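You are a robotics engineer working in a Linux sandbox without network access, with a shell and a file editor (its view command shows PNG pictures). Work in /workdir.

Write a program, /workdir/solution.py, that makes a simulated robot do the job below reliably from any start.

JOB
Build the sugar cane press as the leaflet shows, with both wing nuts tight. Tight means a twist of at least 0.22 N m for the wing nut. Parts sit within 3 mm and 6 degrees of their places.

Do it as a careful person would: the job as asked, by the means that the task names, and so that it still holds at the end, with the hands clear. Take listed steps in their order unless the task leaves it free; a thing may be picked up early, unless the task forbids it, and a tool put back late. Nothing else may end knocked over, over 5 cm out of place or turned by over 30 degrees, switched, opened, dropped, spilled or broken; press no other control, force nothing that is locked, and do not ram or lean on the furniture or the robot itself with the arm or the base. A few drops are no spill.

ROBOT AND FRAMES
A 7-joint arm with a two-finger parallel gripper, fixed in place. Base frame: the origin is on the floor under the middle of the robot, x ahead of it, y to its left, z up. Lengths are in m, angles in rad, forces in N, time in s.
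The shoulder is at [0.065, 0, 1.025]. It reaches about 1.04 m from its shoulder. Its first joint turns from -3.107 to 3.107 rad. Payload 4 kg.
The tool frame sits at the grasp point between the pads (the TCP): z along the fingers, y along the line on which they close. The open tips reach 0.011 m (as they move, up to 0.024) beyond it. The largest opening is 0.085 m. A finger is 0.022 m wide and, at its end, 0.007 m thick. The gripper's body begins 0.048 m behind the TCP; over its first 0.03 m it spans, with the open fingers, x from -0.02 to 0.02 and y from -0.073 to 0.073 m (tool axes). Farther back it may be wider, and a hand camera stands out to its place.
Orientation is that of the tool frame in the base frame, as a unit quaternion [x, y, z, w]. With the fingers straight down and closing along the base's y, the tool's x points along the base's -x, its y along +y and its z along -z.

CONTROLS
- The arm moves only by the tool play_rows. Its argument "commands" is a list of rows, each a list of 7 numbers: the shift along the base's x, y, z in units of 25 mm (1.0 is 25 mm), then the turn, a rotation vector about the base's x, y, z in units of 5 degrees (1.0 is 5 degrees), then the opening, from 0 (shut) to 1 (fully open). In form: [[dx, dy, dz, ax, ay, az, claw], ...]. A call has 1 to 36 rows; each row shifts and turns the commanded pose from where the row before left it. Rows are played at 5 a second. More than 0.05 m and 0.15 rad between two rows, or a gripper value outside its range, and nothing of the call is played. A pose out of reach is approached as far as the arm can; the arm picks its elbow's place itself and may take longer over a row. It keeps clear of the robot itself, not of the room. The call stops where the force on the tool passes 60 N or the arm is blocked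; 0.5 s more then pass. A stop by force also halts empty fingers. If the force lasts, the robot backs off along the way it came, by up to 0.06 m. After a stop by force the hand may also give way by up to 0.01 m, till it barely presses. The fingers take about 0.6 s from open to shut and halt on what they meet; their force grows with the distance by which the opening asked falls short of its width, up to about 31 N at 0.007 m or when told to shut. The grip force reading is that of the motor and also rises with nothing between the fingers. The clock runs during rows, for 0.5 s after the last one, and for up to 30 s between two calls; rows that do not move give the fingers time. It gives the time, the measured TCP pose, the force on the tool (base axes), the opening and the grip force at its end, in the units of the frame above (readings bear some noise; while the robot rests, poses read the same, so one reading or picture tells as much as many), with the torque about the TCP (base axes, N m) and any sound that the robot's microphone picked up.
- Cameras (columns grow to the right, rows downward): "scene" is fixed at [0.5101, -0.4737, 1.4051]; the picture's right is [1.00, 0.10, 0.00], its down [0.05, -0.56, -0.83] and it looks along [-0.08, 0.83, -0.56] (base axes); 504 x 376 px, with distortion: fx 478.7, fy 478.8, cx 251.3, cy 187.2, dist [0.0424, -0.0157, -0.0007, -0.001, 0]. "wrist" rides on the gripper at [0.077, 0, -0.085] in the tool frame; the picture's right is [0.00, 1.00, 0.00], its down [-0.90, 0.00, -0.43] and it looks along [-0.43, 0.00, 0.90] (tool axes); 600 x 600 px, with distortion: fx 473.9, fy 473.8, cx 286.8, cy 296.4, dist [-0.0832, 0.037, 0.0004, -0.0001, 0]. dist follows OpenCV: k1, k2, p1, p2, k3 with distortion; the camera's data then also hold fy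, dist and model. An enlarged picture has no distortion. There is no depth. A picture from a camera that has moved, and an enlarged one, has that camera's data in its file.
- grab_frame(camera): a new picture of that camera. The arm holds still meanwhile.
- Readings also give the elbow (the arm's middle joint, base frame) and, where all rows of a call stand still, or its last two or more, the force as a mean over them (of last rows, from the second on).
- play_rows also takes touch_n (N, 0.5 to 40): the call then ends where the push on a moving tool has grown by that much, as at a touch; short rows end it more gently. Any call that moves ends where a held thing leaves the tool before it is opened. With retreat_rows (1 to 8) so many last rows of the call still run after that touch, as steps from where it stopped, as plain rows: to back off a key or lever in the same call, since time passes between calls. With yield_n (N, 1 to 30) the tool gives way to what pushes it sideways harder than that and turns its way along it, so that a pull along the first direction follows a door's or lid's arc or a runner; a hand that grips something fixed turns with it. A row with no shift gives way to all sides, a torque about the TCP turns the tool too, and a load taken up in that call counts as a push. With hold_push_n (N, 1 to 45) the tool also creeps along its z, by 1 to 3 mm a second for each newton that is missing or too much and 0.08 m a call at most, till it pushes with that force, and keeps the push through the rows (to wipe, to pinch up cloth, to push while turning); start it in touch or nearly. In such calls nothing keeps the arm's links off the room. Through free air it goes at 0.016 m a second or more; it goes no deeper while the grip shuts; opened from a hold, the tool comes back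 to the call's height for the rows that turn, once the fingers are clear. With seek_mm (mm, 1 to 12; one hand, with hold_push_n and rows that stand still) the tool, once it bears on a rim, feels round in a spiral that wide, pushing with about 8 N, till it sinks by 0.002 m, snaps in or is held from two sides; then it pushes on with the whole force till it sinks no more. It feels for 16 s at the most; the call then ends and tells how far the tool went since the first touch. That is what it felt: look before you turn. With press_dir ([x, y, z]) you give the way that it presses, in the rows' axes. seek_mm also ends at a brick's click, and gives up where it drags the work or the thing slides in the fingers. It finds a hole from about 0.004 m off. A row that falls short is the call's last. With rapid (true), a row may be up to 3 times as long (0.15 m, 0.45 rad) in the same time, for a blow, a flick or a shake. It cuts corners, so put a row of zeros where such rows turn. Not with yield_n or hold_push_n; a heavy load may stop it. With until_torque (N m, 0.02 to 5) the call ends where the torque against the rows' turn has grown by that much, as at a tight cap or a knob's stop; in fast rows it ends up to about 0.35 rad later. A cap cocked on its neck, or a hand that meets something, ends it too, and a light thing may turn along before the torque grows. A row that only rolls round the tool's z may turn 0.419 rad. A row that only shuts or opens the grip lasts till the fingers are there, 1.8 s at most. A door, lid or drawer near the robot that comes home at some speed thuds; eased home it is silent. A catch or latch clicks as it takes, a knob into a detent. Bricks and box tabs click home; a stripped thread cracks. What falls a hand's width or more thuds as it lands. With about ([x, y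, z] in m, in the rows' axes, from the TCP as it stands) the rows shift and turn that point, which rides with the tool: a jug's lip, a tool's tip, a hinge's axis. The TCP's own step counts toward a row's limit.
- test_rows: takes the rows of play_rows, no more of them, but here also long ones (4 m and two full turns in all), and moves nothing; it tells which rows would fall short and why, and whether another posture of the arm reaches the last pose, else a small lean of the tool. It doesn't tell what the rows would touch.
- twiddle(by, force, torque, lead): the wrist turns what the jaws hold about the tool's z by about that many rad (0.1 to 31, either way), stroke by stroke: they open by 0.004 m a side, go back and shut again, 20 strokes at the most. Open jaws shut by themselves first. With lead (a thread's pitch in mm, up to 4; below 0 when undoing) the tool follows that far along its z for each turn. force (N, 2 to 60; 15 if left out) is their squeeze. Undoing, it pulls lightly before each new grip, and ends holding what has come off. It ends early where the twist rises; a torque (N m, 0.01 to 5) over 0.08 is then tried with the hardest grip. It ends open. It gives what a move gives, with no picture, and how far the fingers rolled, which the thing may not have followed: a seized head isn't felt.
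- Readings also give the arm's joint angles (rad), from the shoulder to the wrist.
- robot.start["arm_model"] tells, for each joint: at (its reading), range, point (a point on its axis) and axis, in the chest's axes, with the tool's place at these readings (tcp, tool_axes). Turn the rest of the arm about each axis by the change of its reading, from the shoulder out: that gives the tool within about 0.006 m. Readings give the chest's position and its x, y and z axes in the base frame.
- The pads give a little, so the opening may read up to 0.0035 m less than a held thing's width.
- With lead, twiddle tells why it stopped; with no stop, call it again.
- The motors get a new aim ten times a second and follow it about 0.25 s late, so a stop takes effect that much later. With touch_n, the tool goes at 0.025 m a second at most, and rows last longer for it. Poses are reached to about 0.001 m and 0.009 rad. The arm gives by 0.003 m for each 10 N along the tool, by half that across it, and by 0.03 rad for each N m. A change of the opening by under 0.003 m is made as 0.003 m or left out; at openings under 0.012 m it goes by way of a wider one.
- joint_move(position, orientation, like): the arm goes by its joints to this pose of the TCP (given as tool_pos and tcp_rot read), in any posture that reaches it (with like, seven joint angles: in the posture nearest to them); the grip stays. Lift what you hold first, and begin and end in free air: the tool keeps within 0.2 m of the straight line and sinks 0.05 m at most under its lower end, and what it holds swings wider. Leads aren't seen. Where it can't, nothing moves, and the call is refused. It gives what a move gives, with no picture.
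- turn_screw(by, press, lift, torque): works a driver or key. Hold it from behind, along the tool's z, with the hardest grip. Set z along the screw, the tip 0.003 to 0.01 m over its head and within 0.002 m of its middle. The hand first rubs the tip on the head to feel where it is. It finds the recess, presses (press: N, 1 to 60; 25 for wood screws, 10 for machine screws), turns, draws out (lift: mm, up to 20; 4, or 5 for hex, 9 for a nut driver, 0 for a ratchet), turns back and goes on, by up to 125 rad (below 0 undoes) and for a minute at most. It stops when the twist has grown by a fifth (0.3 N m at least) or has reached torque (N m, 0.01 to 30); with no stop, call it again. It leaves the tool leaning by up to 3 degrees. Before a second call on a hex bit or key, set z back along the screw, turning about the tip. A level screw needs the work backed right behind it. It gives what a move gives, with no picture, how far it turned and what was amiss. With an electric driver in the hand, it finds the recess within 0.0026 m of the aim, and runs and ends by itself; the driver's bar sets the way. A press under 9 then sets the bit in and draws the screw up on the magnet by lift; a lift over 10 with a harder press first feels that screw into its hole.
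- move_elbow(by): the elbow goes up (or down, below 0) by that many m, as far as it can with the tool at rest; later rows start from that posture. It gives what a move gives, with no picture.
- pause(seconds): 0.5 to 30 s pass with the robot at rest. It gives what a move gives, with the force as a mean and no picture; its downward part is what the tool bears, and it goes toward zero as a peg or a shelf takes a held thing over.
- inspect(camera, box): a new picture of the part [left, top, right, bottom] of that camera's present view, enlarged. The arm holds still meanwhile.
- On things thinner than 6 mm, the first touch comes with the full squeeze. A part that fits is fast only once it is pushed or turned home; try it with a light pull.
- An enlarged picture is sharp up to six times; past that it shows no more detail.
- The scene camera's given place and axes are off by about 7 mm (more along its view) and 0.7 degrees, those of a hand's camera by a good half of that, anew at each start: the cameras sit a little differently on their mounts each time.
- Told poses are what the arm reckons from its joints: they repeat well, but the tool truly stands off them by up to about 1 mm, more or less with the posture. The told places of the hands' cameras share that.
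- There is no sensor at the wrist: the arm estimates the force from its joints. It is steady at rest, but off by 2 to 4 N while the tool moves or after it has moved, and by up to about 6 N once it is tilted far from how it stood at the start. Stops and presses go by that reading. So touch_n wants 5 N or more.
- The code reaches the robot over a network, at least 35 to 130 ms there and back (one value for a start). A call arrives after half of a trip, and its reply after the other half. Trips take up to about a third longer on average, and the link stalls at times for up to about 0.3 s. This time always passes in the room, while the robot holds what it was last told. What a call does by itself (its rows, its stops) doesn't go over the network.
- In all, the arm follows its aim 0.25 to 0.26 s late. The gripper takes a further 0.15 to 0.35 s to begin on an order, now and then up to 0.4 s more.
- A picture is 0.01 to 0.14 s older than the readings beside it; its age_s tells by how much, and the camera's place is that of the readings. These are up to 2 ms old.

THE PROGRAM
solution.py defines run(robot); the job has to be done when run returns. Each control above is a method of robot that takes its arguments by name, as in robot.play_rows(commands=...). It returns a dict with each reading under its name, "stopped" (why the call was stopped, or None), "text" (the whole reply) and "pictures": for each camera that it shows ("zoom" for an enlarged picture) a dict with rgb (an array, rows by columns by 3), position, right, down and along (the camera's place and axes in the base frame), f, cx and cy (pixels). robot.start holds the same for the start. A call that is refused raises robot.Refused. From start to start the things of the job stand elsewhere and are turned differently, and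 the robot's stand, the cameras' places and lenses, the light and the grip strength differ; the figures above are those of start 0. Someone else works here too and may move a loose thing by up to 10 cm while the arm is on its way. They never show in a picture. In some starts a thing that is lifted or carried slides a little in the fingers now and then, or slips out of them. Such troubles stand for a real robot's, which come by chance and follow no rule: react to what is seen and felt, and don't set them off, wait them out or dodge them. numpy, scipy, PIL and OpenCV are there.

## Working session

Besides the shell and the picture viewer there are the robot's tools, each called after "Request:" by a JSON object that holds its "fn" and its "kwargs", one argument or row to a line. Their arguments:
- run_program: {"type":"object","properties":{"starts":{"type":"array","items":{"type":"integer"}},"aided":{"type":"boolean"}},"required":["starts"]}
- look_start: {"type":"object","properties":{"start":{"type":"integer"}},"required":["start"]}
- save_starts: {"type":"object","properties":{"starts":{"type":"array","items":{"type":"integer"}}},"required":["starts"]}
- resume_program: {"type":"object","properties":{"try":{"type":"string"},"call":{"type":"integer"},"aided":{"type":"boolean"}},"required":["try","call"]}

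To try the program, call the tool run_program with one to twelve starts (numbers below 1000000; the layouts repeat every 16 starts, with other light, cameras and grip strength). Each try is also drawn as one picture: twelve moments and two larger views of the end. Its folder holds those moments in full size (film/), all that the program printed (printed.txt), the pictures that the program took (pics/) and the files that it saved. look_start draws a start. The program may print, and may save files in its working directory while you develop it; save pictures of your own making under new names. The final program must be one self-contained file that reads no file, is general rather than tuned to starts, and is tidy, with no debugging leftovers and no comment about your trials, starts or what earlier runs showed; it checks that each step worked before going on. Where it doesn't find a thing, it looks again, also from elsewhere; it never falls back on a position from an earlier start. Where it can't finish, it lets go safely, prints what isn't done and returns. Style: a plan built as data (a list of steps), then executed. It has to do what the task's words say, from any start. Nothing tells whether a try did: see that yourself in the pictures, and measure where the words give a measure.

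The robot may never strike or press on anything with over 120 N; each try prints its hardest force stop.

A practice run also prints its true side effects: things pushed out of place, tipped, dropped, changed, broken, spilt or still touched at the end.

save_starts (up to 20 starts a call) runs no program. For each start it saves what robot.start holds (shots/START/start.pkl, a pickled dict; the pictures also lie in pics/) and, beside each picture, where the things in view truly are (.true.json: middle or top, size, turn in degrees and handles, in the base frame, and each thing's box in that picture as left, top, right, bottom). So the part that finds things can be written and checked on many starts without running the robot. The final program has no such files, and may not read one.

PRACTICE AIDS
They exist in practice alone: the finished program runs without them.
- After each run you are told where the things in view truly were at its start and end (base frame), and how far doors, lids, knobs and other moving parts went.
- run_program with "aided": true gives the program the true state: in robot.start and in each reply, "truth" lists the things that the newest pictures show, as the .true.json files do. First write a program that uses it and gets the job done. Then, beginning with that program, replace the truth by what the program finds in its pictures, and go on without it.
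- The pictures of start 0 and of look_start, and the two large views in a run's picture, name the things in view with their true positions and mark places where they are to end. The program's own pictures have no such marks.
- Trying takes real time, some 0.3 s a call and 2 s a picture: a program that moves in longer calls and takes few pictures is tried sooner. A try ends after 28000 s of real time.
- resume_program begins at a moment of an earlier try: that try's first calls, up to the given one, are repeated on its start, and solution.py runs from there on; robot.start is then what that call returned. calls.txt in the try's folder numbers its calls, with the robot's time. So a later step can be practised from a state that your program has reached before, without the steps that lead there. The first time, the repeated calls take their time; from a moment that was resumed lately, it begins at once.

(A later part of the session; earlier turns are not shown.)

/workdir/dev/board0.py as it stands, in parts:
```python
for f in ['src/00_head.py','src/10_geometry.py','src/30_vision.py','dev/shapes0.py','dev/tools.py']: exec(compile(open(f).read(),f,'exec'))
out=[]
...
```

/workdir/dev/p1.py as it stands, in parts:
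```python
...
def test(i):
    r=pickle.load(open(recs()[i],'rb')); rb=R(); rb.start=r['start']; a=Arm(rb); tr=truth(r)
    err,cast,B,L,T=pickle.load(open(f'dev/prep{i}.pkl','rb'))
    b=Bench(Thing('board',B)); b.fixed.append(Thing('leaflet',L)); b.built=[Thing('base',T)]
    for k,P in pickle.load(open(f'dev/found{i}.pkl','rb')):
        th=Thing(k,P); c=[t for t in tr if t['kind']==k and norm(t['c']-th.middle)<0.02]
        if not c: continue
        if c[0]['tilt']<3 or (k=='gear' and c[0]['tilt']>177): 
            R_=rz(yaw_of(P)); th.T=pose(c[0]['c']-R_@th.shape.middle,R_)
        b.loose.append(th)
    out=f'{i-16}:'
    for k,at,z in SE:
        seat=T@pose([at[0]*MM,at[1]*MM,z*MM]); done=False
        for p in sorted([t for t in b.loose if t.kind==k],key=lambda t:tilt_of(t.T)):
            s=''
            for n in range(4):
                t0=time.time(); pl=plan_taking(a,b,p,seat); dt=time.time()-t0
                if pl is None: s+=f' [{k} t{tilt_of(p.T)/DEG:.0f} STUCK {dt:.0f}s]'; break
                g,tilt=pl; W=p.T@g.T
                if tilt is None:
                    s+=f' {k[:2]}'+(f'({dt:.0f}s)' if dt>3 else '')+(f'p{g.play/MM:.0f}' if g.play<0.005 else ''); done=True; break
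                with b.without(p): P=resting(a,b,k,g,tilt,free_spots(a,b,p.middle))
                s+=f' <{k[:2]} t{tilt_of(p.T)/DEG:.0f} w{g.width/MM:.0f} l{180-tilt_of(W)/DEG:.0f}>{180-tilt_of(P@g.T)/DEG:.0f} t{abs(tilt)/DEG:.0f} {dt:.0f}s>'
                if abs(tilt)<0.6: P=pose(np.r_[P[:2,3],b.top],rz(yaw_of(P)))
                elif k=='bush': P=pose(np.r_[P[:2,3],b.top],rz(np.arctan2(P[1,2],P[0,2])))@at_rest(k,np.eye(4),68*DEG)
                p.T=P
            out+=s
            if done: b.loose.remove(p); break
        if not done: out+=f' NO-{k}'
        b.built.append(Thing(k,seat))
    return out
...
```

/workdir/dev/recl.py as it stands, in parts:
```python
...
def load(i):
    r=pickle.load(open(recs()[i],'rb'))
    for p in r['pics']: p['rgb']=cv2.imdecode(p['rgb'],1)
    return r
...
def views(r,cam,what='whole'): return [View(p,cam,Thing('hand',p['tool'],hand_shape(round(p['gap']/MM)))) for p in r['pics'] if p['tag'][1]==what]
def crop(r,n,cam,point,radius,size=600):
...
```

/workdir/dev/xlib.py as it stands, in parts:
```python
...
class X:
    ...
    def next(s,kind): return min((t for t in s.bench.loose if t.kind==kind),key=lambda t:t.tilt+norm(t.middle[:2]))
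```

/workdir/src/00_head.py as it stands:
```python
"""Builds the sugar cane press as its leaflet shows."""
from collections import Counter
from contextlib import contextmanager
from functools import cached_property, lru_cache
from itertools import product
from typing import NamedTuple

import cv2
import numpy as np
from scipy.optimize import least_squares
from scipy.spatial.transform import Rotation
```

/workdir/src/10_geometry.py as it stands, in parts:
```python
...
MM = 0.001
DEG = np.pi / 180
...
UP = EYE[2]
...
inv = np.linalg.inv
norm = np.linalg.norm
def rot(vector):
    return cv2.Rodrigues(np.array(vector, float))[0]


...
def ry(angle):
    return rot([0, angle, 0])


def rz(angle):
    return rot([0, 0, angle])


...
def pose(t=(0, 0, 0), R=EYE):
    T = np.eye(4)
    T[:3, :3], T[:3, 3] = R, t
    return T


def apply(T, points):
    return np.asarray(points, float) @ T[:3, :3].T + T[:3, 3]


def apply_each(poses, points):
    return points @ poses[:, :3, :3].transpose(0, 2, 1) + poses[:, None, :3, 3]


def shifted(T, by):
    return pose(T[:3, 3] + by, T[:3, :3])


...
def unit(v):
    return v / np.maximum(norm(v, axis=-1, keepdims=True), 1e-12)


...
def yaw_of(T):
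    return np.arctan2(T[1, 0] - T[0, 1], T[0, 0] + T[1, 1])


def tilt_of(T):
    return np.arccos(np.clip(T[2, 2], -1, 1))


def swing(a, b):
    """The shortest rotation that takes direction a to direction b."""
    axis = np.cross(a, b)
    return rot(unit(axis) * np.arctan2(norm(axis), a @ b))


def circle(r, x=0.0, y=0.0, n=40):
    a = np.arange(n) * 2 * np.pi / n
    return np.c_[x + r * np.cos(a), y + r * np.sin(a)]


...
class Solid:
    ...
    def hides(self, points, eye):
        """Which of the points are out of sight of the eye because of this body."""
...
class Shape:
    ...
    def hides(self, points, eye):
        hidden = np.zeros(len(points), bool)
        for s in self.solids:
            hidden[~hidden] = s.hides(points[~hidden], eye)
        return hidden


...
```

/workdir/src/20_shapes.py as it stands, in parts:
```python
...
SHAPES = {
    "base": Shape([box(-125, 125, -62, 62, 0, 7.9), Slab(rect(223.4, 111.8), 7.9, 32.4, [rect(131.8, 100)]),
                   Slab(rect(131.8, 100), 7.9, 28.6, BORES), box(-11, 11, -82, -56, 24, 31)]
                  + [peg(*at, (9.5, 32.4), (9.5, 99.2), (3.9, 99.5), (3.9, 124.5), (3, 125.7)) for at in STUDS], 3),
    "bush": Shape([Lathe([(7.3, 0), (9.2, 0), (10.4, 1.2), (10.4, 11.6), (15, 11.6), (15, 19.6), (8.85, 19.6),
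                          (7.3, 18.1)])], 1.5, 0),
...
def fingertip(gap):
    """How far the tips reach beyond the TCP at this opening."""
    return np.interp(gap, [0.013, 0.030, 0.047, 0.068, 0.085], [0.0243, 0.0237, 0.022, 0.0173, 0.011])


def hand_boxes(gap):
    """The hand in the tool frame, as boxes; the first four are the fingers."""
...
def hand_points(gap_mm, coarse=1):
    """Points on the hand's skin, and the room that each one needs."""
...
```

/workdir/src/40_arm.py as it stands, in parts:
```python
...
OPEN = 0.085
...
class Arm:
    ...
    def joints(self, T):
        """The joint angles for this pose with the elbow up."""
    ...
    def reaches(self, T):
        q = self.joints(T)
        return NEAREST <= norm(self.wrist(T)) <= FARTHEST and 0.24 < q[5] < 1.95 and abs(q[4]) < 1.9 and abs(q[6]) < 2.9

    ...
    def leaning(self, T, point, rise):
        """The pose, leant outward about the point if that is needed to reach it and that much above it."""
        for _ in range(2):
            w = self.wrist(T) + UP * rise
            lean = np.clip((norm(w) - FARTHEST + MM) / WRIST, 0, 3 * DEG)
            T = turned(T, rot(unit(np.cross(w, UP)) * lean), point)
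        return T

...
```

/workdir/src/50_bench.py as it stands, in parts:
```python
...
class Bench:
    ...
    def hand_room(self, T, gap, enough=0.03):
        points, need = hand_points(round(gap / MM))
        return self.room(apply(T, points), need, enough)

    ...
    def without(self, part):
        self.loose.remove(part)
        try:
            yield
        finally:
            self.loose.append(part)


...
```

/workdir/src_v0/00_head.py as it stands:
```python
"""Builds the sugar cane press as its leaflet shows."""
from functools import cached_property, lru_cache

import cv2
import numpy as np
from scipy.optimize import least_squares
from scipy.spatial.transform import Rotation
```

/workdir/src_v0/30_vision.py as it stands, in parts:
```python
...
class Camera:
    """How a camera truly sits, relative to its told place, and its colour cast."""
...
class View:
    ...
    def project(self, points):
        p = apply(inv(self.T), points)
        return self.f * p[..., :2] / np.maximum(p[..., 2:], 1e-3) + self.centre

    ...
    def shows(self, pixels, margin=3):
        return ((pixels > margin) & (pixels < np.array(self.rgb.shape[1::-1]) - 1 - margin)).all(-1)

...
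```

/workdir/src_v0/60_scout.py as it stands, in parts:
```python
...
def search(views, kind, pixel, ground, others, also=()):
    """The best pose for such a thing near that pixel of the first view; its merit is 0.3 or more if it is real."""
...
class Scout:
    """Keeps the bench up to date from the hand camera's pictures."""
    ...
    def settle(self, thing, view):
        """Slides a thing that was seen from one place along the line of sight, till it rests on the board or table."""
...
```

View /workdir/pics/m.png

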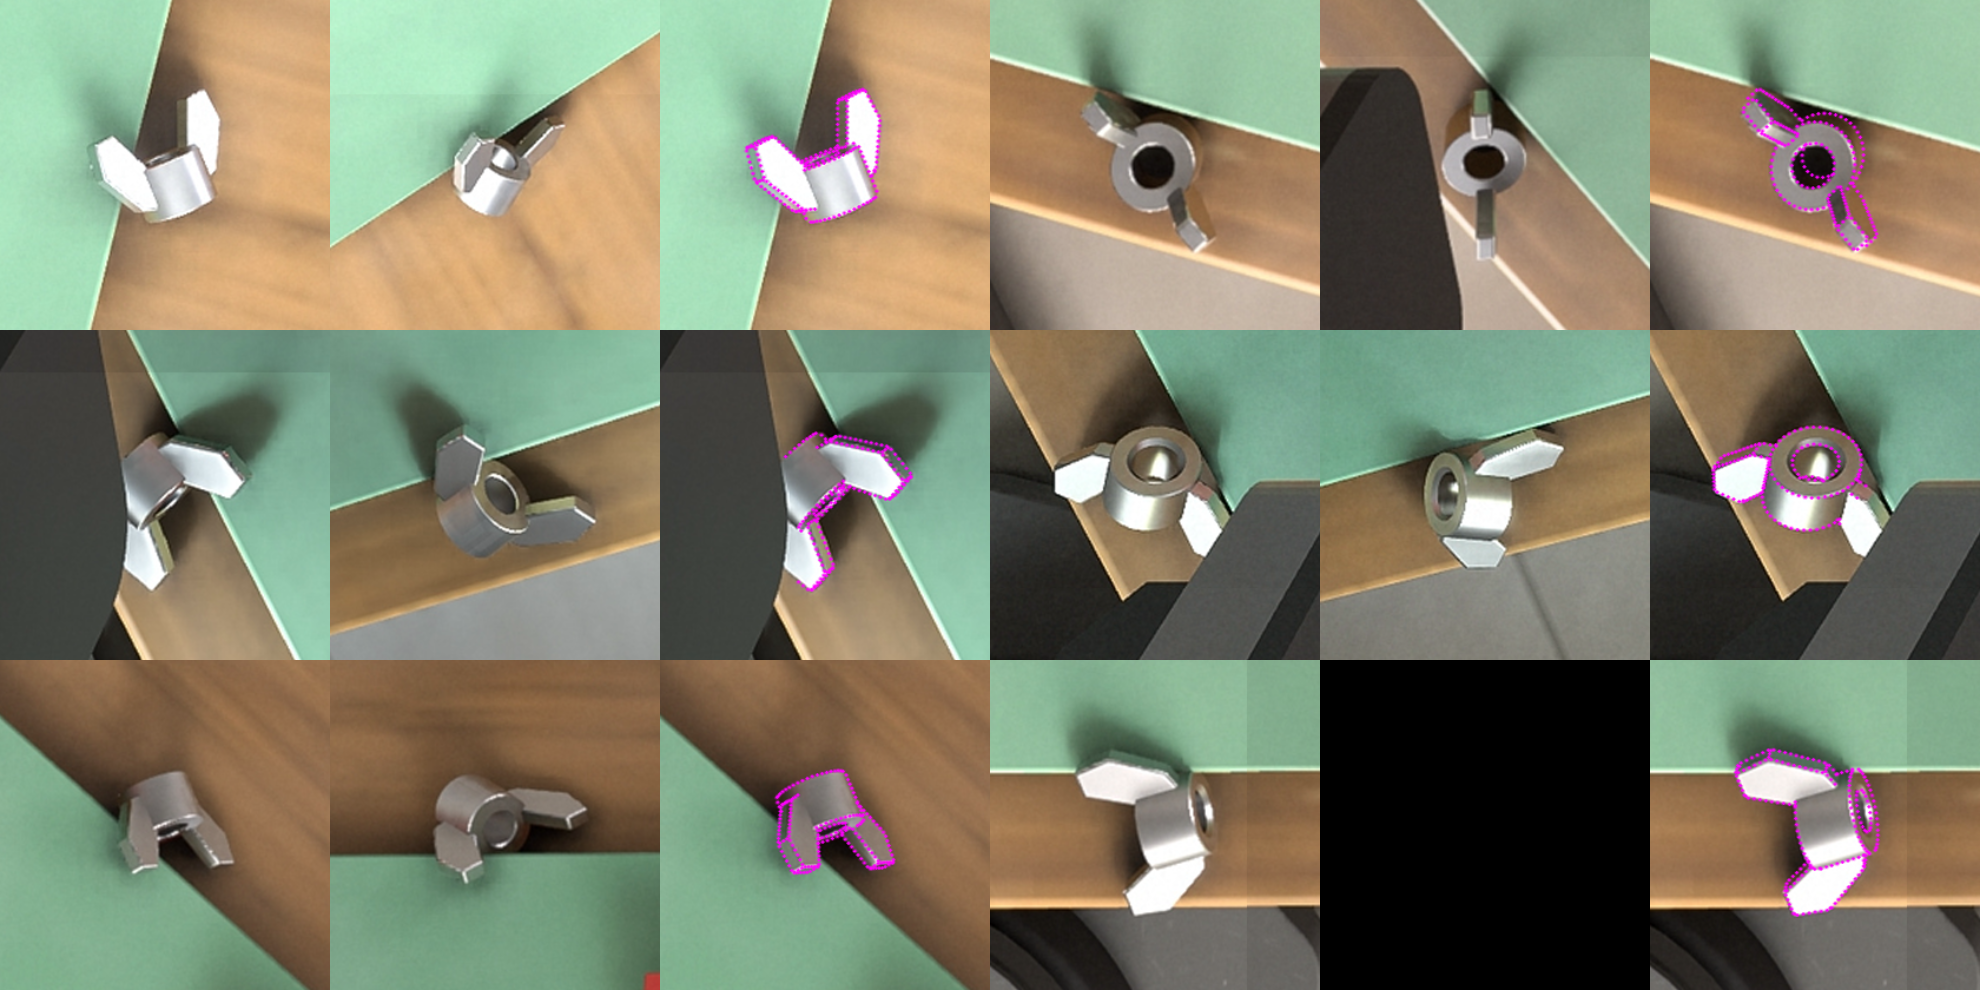

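```bash
cd /workdir && sed -i 's/^from itertools import product$/from heapq import heapify, heappop, heappush\nfrom itertools import product/' src/00_head.py && python3 - <<'E'
p='src/10_geometry.py'; s=open(p).read()
s=s.replace('''def swing(a, b):
    """The shortest rotation that takes direction a to direction b."""
    axis = np.cross(a, b)
    return rot(unit(axis) * np.arctan2(norm(axis), a @ b))
''','''def between(a, b):
    return np.arccos(np.clip(a @ b, -1, 1))


def swing(a, b, most=np.pi):
    """The shortest rotation that takes direction a to direction b, or toward it by that much at most."""
    return rot(unit(np.cross(a, b)) * min(between(a, b), most))
''')
open(p,'w').write(s)
E
cat > src/55_grips.py <<'E'
# ---------------------------------------------------------------- choosing grips
class Site(NamedTuple):
    """Where the pads can pinch a part, in mm and degrees."""
    middle: tuple       # midway between the pads
    span: tuple         # from one pad to the other
    length: float       # of the lines of touch, along the part's axis
    depth: float        # how far the tips should pass the middle
    turns: tuple = ()   # at which it repeats round the axis; none for all round
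    cost: float = 0.0


class Rest(NamedTuple):
    """A way in which a part lies on the board, in degrees."""
    tilt: float
    slack: float        # let go this far off it, the part still falls into it
    cost: float = 0.0
    turns: tuple = ()


# A part is fitted by its first site, with the hand along its axis.
SITES = {
    "bush": [Site((0, 0, 15.6), (0, 30, 0), 8, 3), Site((0, 0, 5.5), (0, 20.8, 0), 9, 3, cost=0.5),
             Site((0, 9, 9.8), (0, 0, 19.6), 0, 4, cost=2)],
    "roller": [Site((0, 0, 119), (0, 9.6, 0), 17, 9, (0, 90, 180, 270)), Site((0, 0, 52), (0, 41, 0), 20, 10),
               Site((0, 0, 88), (0, 14, 0), 12, 6, cost=1)],
    "plate": [Site((0, 0, 6), (0, 68, 0), 12, 4, (0, 180))],
    "nut": [Site((0, 0, 15), (38, 0, 0), 2, 7, (0, 180)), Site((0, 0, 6), (0, 16.9, 0), 10, 3, cost=1),
            Site((0, 6.6, 6), (0, 0, 11.9), 0, 4, cost=0.5), Site((0, 0, 6), (0, 16.9, 11.9), 0, 4, cost=1.5)],
    "gear": [Site((0, 0, 6), (0, 48.1, 0), 12, 3.5, tuple(np.arange(16) * 22.5 + 11.25))],
    "bar": [Site((0, 0, 25), (0, 18, 0), 10, 4, (0, 180))],
}
RESTS = {"bush": [Rest(0, 16), Rest(70, 20, 4)], "roller": [Rest(0, 0), Rest(90, 0, 5)], "plate": [Rest(0, 0)],
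         "nut": [Rest(0, 28), Rest(90, 8, 4, (90, 270))], "gear": [Rest(0, 20)], "bar": [Rest(0, 0)]}
PLAYS = (6 * MM, 4.5 * MM, 3 * MM)
MOST_LEAN = 60 * DEG


class Grip(NamedTuple):
    """The tool's pose in a part's frame, the width between the pads and their play on each side when open."""
    T: np.ndarray
    width: float
    play: float = PLAYS[-1]

    @property
    def opening(self):
        return min(OPEN, self.width + 2 * self.play)


def way_out(T):
    """The direction nearest to straight up in which the open fingers slide off a part."""
    return unit(UP - T[2, 1] * T[:3, 1])


def grip_room(arm, bench, part_pose, grip):
    """The room that the hand has in coming to a part, shutting on it and leaving; below zero if it can't."""
    T = part_pose @ grip.T
    room = 0.01 if arm.reaches(T) and arm.reaches(shifted(T, way_out(T) * 0.015)) else -1.0
    for rise, gap in ((0, grip.opening), (0, grip.width), (0.012, grip.opening), (0.03, grip.opening)):
        if room >= 0:
            room = bench.hand_room(shifted(T, way_out(T) * rise), gap, room)
    return room


def spares(points, gap, play):
    """For each set of points in the tool frame: whether the hand keeps off them as it shuts by that play to that gap."""
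    clear, (x, y, z) = True, np.moveaxis(points, -1, 0) / MM
    y = np.abs(y)
    for n, (x0, x1, y0, y1, z0, z1) in enumerate(hand_boxes(gap)):
        if y1 > 0:
            m = 0.8 if n < 4 else 4
            clear &= ~((x > x0 - m) & (x < x1 + m) & (y > y0) & (y < y1 + play / MM) & (z > z0 - m) & (z < z1 + m)).any(-1)
    return clear


class Pinch:
    """The hand, turned in one way, at a site of a part."""

    def __init__(self, arm, part, site, middle, span, R, fitting):
        self.part, self.site, self.middle, self.span, self.fitting = part, site, middle, span, fitting
        self.width, self.effort = abs(span @ R[:, 1]), np.inf
        spot = apply(part.T, middle)
        T = part.T @ pose(middle + R[:, 2] * (site.depth * MM - fingertip(self.width)), R)
        leant = arm.leaning(T, spot, 0.017)
        self.T = inv(part.T) @ leant
        if arm.reaches(leant):
            q, lean, slope = arm.joints(leant), between(leant[:3, 2], -UP), np.arcsin(abs(leant[2, 1]))
            askew, lever = between(unit(span), R[:, 1]) + 3 * between(T[:3, 2], leant[:3, 2]), norm((spot - part.middle)[:2])
            self.effort = (site.cost + (lean / 0.7) ** 2 + (slope / 0.4) ** 2 + (askew / 0.4) ** 2 + lever / 0.012
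                           + 0.08 * abs(q[6] - arm.q[6]) + 0.03 * q[6] ** 2)

    def rests(self):
        """The directions in the part's frame that could be up when it is put down, and their costs."""
        back, closing = -self.T[:3, 2], self.T[:3, 1]
        for rest in RESTS[self.part.kind]:
            for turn in np.array(rest.turns) * DEG if rest.turns else [np.arctan2(back[1], back[0])]:
                for share in (0, 0.5, 1) if rest.slack else (0,):
                    up = rz(turn) @ ry(rest.tilt * DEG) @ UP
                    up = swing(up, back, share * rest.slack * DEG) @ up
                    if between(up, back) < MOST_LEAN and abs(up @ closing) < 0.4:
                        yield 3 + rest.cost + 0.8 * share ** 2 + (between(up, back) / 0.7) ** 2 + 6 * (up @ closing) ** 2, up

    def best_grip(self, arm, bench, up):
        """The best place for the pads, with its cost; up is as in rests, or None for fitting the part."""
        grid = product((0,), (0, -0.7, -1.4)) if up is None else product(range(-8, 9, 2), np.arange(-3.5, 10, 0.7))
        shifts = np.array([(aside, 0, deeper) for aside, deeper in grid]) * MM
        touches = [self.middle + self.span * side + UP * self.site.length * MM * along
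                   for side in (0.5, -0.5) for along in (-0.4, 0, 0.4)]
        touches = apply(inv(self.T), touches) - shifts[:, None]
        inside = np.minimum(11 * MM - np.abs(touches[..., 0]), fingertip(self.width) - touches[..., 2])
        cover = np.clip(inside / (4 * MM), 0, 1).reshape(-1, 2, 3).mean(2).min(1)
        points, need = hand_points(round(self.width / MM), 4)
        hands, body = apply(self.T, points + shifts[:, None]), self.part.shape.points
        good = cover > 0.3
        if up is not None:
            good &= (hands @ up - need).min(1) - (body @ up).min() > 2 * MM
        good[good] = spares(apply(inv(self.T), body) - shifts[good, None], self.width + 1.8 * MM, PLAYS[0])
        if good.any():
            room = bench.room(apply(self.part.T, hands[good]), need, 2 * MM)
            costs = 3 * (1 - cover[good]) + norm(shifts[good], axis=1) / 0.025 + 0.8 * (1 - room / (2 * MM))
            for i in [i for i in np.argsort(costs) if room[i] >= 0][:4]:
                for play in PLAYS:
                    grip = Grip(self.T @ pose(shifts[good][i]), self.width, play)
                    T = self.part.T @ grip.T
                    passed = np.array([apply(inv(shifted(T, way_out(T) * d)), self.part.points) for d in (0.008, 0.018, 0.035)])
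                    if grip_room(arm, bench, self.part.T, grip) >= 0 and spares(passed, grip.opening - 3 * MM, 3 * MM).all():
                        return costs[i] + (PLAYS[0] - play) / (6 * MM), grip
        return np.inf, None


def pinches(arm, part):
    """The ways in which the hand might pinch the part as it lies."""
    up = part.T[2, :3]
    for site in SITES[part.kind]:
        turns = np.array(site.turns) * DEG if site.turns else np.arctan2(up[1], up[0]) + np.arange(0, 360, 15) * DEG
        for turn, sign in product(turns, (1, -1) if site.span[2] else (1,)):
            middle, span = rz(turn) @ site.middle * MM, rz(turn) @ site.span * sign * MM
            slope = np.arcsin(abs(up @ unit(span)))
            for skew in np.arange(0, min(slope, 25 * DEG) + 4 * DEG, 8 * DEG) if site.turns or site.span[2] else (0,):
                y = swing(unit(span), unit(span - up * (up @ span)), skew) @ unit(span)
                x = unit(np.cross(UP if abs(y[2]) < 0.5 else up, y))
                for pitch in np.arange(-180, 180, 7.5) * DEG if slope - skew < 33 * DEG else ():
                    R = np.c_[x, y, np.cross(x, y)] @ ry(pitch)
                    fitting = site is SITES[part.kind][0] and pitch == skew == 0
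                    if between(R[:, 2], -up) < MOST_LEAN and (fitting or slope - skew < 18 * DEG):
                        yield Pinch(arm, part, site, middle, span, R, fitting)


def seating(arm, bench, kind, seat, grip):
    """Of the seat's alike turns, the one that suits this grip best; None if none does."""
    folds, options, best = SHAPES[kind].folds or 24, [], (np.inf, None)
    for k in range(folds):
        S = seat @ pose(R=rz(2 * np.pi * k / folds))
        q = arm.joints(S @ grip.T)
        options.append((0.1 * abs(q[6] - arm.q[6]) + 0.1 * q[6] ** 2, k, S))
    for cost, _, S in sorted(options):
        if cost < best[0] - 0.1:
            leant = arm.leaning(S @ grip.T, S[:3, 3], 0.017) @ inv(grip.T)
            room = grip_room(arm, bench, leant, grip._replace(play=PLAYS[-1]))
            if room >= 0:
                sides = apply(S @ grip.T, [[0, side * (grip.width / 2 + 0.012), 0] for side in (1, -1)])
                best = min(best, (cost + 1 - bench.room(sides, enough=0.015) / 0.015, S), key=lambda option: option[0])
    return best[1]


def free_spots(arm, bench, near):
    """Places on the board, with what each costs: the roomy ones within easy reach first."""
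    grid = np.stack(np.meshgrid(np.arange(-0.39, 0.4, 0.02), np.arange(-0.125, 0.13, 0.018), 0), -1).reshape(-1, 3)
    spots = apply(bench.board.T, grid)
    floor, funnel = (np.concatenate([np.c_[circle(r, n=16), np.full(16, z)] for r, z in rings]) for rings in
                     ([(0.02, 0.011), (0.04, 0.011)], [(0.012, 0.032), (0.02, 0.06), (0.04, 0.09), (0.05, 0.13)]))
    room = np.minimum(bench.room(spots[:, None] + funnel), 3 * bench.room(spots[:, None] + floor))
    reach = norm((spots - arm.shoulder)[:, :2], axis=1)
    cost = 2 - room / 0.015 + (np.maximum(np.abs(reach - 0.49) - 0.09, 0) / 0.06) ** 2 + 2 * norm(spots - near, axis=1)
    return [(cost[i], spots[i]) for i in np.argsort(cost)[:90]]


def resting(arm, bench, kind, grip, up, spots):
    """Where on the board to put down a part held by this grip, with that side up; None if there is no place."""
    body, options = SHAPES[kind].points, []
    rest = pose(-UP * (body @ up).min(), swing(up, UP))
    for (cost, spot), heading in product(spots, np.arange(0, 360, 20) * DEG):
        P = pose(spot, rz(heading)) @ rest
        if arm.reaches(P @ grip.T):
            q = arm.joints(P @ grip.T)
            radial = abs(P[:2, 2] @ unit((spot - arm.shoulder)[:2]))
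            options.append((cost + 0.1 * abs(q[6] - arm.q[6]) + 0.05 * q[6] ** 2 + 0.5 * (q[5] - 1.1) ** 2 + radial, P))
    if not options:
        return None
    costs, poses = map(np.array, zip(*options))
    points, need = hand_points(round(grip.opening / MM), 4)
    hands, bodies = apply_each(poses @ grip.T, points), apply_each(poses, body[::len(body) // 100])
    for raised in (hands, bodies):
        raised[..., 2] = np.maximum(raised[..., 2], bench.top + 0.011)
    room = np.minimum(bench.room(hands, need, 0.01), bench.room(bodies, enough=0.01)) - 3 * MM
    order = [i for i in np.argsort(costs - room / 0.004) if room[i] >= 0]
    return next((poses[i] for i in order[:20] if grip_room(arm, bench, poses[i], grip) >= 0), None)


def plan_taking(arm, bench, part, seat):
    """A grip for the part, and the side to turn up in putting it down for a better one (None to fit it at once)."""
    ways = [(pinch.effort + cost, pinch, up) for pinch in pinches(arm, part) if pinch.effort < np.inf
            for cost, up in [*pinch.rests(), *[(0, None)] * int(pinch.fitting)]]
    queue, placeless = [(way[0], n, None) for n, way in enumerate(ways)], Counter()
    heapify(queue)
    with bench.without(part):
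        while queue:
            cost, n, grip = heappop(queue)
            _, pinch, up = ways[n]
            if grip is None:
                extra, grip = pinch.best_grip(arm, bench, up)
                if grip:
                    heappush(queue, (cost + 0.7 * extra, n, grip))
            elif up is None:
                if seating(arm, bench, part.kind, seat, grip) is not None:
                    return grip, None
            else:
                lean = round(4 * up @ grip.T[:3, 0])
                if placeless[lean] < 3 and resting(arm, bench, part.kind, grip, up, free_spots(arm, bench, part.middle)) is not None:
                    return grip, up
                placeless[lean] += 1
    return None


E
python3 - <<'E'
p='/workdir/dev/p1.py'; s=open(p).read()
a=s.index("        if not c: continue"); b=s.index("        b.loose.append(th)")
s=s[:a]+'''        if k=='nut':
            if abs(apply(inv(B),th.middle)[0])>0.5 or abs(P[2,0])>0.7: continue
            cam=Camera(); cam.error,cam.cast=err,cast; r2=load(i); W=views(r2,cam); c_=th.middle
            V=[crop(r2,n,cam,c_,0.04,400) for n in range(6) if W[n].shows(W[n].project(c_),20) and not W[n].hand.hides(c_[None],W[n].eye)[0]][:3]
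            th=search(V,'nut',V[0].project(c_),th.points[:,2].min(),[],[P]); Scout(a,b).settle(th,V[0])
        elif not c: continue
        elif c[0]['tilt']<3 or (k=='gear' and c[0]['tilt']>177): 
            R_=rz(yaw_of(P)); th.T=pose(c[0]['c']-R_@th.shape.middle,R_)
'''+s[b:]
s=s.replace("g,tilt=pl;","g,up=pl;").replace("if tilt is None","if up is None").replace("resting(a,b,k,g,tilt,","resting(a,b,k,g,up,")
s=s.replace("                s+=f' <{k","                tilt=tilt_of(P)\n                s+=f' <{k")
s=s.replace("at_rest(k,np.eye(4),68*DEG)","pose([0,0,0.0085],ry(68*DEG))")
s=s.replace("if abs(tilt)<0.6: P=","if abs(tilt)<0.6: P=")
s=s.replace(" w{g.width/MM:.0f}"," r{np.arcsin(p.T[2,0])/DEG*(k==\"nut\"):.0f} w{g.width/MM:.0f}")
open(p,'w').write(s)
E
export OMP_NUM_THREADS=1 OPENBLAS_NUM_THREADS=1; time python3 dev/p1.py 16 17 23 26 29 20
```

```text
0: bu bu <bu t0 r0 w30 l8>8 t0 2s> bu ro ro ro pl bu bu <bu t68 r0 w30 l23>37 t8 2s> bu <nu t80 r27 w12 l10>28 t90 2s> <nu t90 r0 w38 l22>40 t28 2s> nu <nu t93 r0 w38 l26>40 t28 2s> nu ge ge ge ba
1: bu bu bu <ro t0 r0 w10 l9>9 t0 1s> ro ro <ro t91 r0 w14 l15>0 t90 3s> <ro t90 r-0 w41 l45>45 t0 1s> ro pl bu <bu t0 r0 w30 l15>15 t0 1s> bu <bu t70 r0 w30 l32>30 t8 2s> bu [nut t1 STUCK 6s] <nu t89 r-20 w12 l8>12 t90 2s> <nu t90 r0 w38 l22>40 t28 2s> nu [nut t1 STUCK 5s] NO-nut ge ge ge ba
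7: bu bu bu ro <ro t0 r0 w10 l15>15 t0 1s> ro <ro t91 r-0 w41 l1>0 t90 1s> <ro t90 r-0 w41 l45>45 t0 1s> ro pl bu bu <bu t68 r0 w30 l30>30 t8 2s> bu <nu t82 r27 w12 l8>27 t90 2s> <nu t90 r0 w38 l22>40 t28 2s> nu <nu t90 r-15 w37 l30>32 t28 2s> nu ge ge ge ba
10: bu bu <bu t0 r-0 w30 l8>8 t0 2s> bu ro <ro t0 r0 w10 l22>22 t0 1s> ro ro pl bu bu <bu t68 r0 w30 l21>13 t70 2s> <bu t68 r-0 w30 l30>30 t8 2s> bu <nu t88 r-2 w38 l21>40 t28 2s> nu [nut t137 STUCK 1s] NO-nut ge ge <ge t29 r0 w48 l9>20 t10 1s> ge ba
13: bu bu bu ro ro ro pl bu bu <bu t71 r-0 w30 l14>53 t16 1s> bu <nu t80 r-28 w12 l13>21 t90 4s> <nu t90 r0 w38 l15>47 t28 2s> nu <nu t95 r-23 w12 l16>8 t90 3s> <nu t90 r0 w38 l22>40 t28 2s> nu ge ge ge ba
4: bu bu <bu t0 r0 w30 l15>15 t0 1s> bu ro ro ro pl <bu t0 r0 w30 l15>15 t0 1s> bu <bu t73 r-0 w30 l31>37 t8 2s> bu <bu t178 r-0 w21 l38>52 t90 2s> <bu t68 r-0 w30 l30>30 t8 2s> bu <nu t87 r-1 w38 l20>40 t28 2s> nu <nu t88 r-3 w38 l29>32 t28 2s> nu ge ge ge ba/workdir/src/55_grips.py:137: RuntimeWarning: invalid value encountered in arcsin
  slope = np.arcsin(abs(up @ unit(span)))

real	1m22.178s
user	2m29.880s
sys	0m0.422s
```

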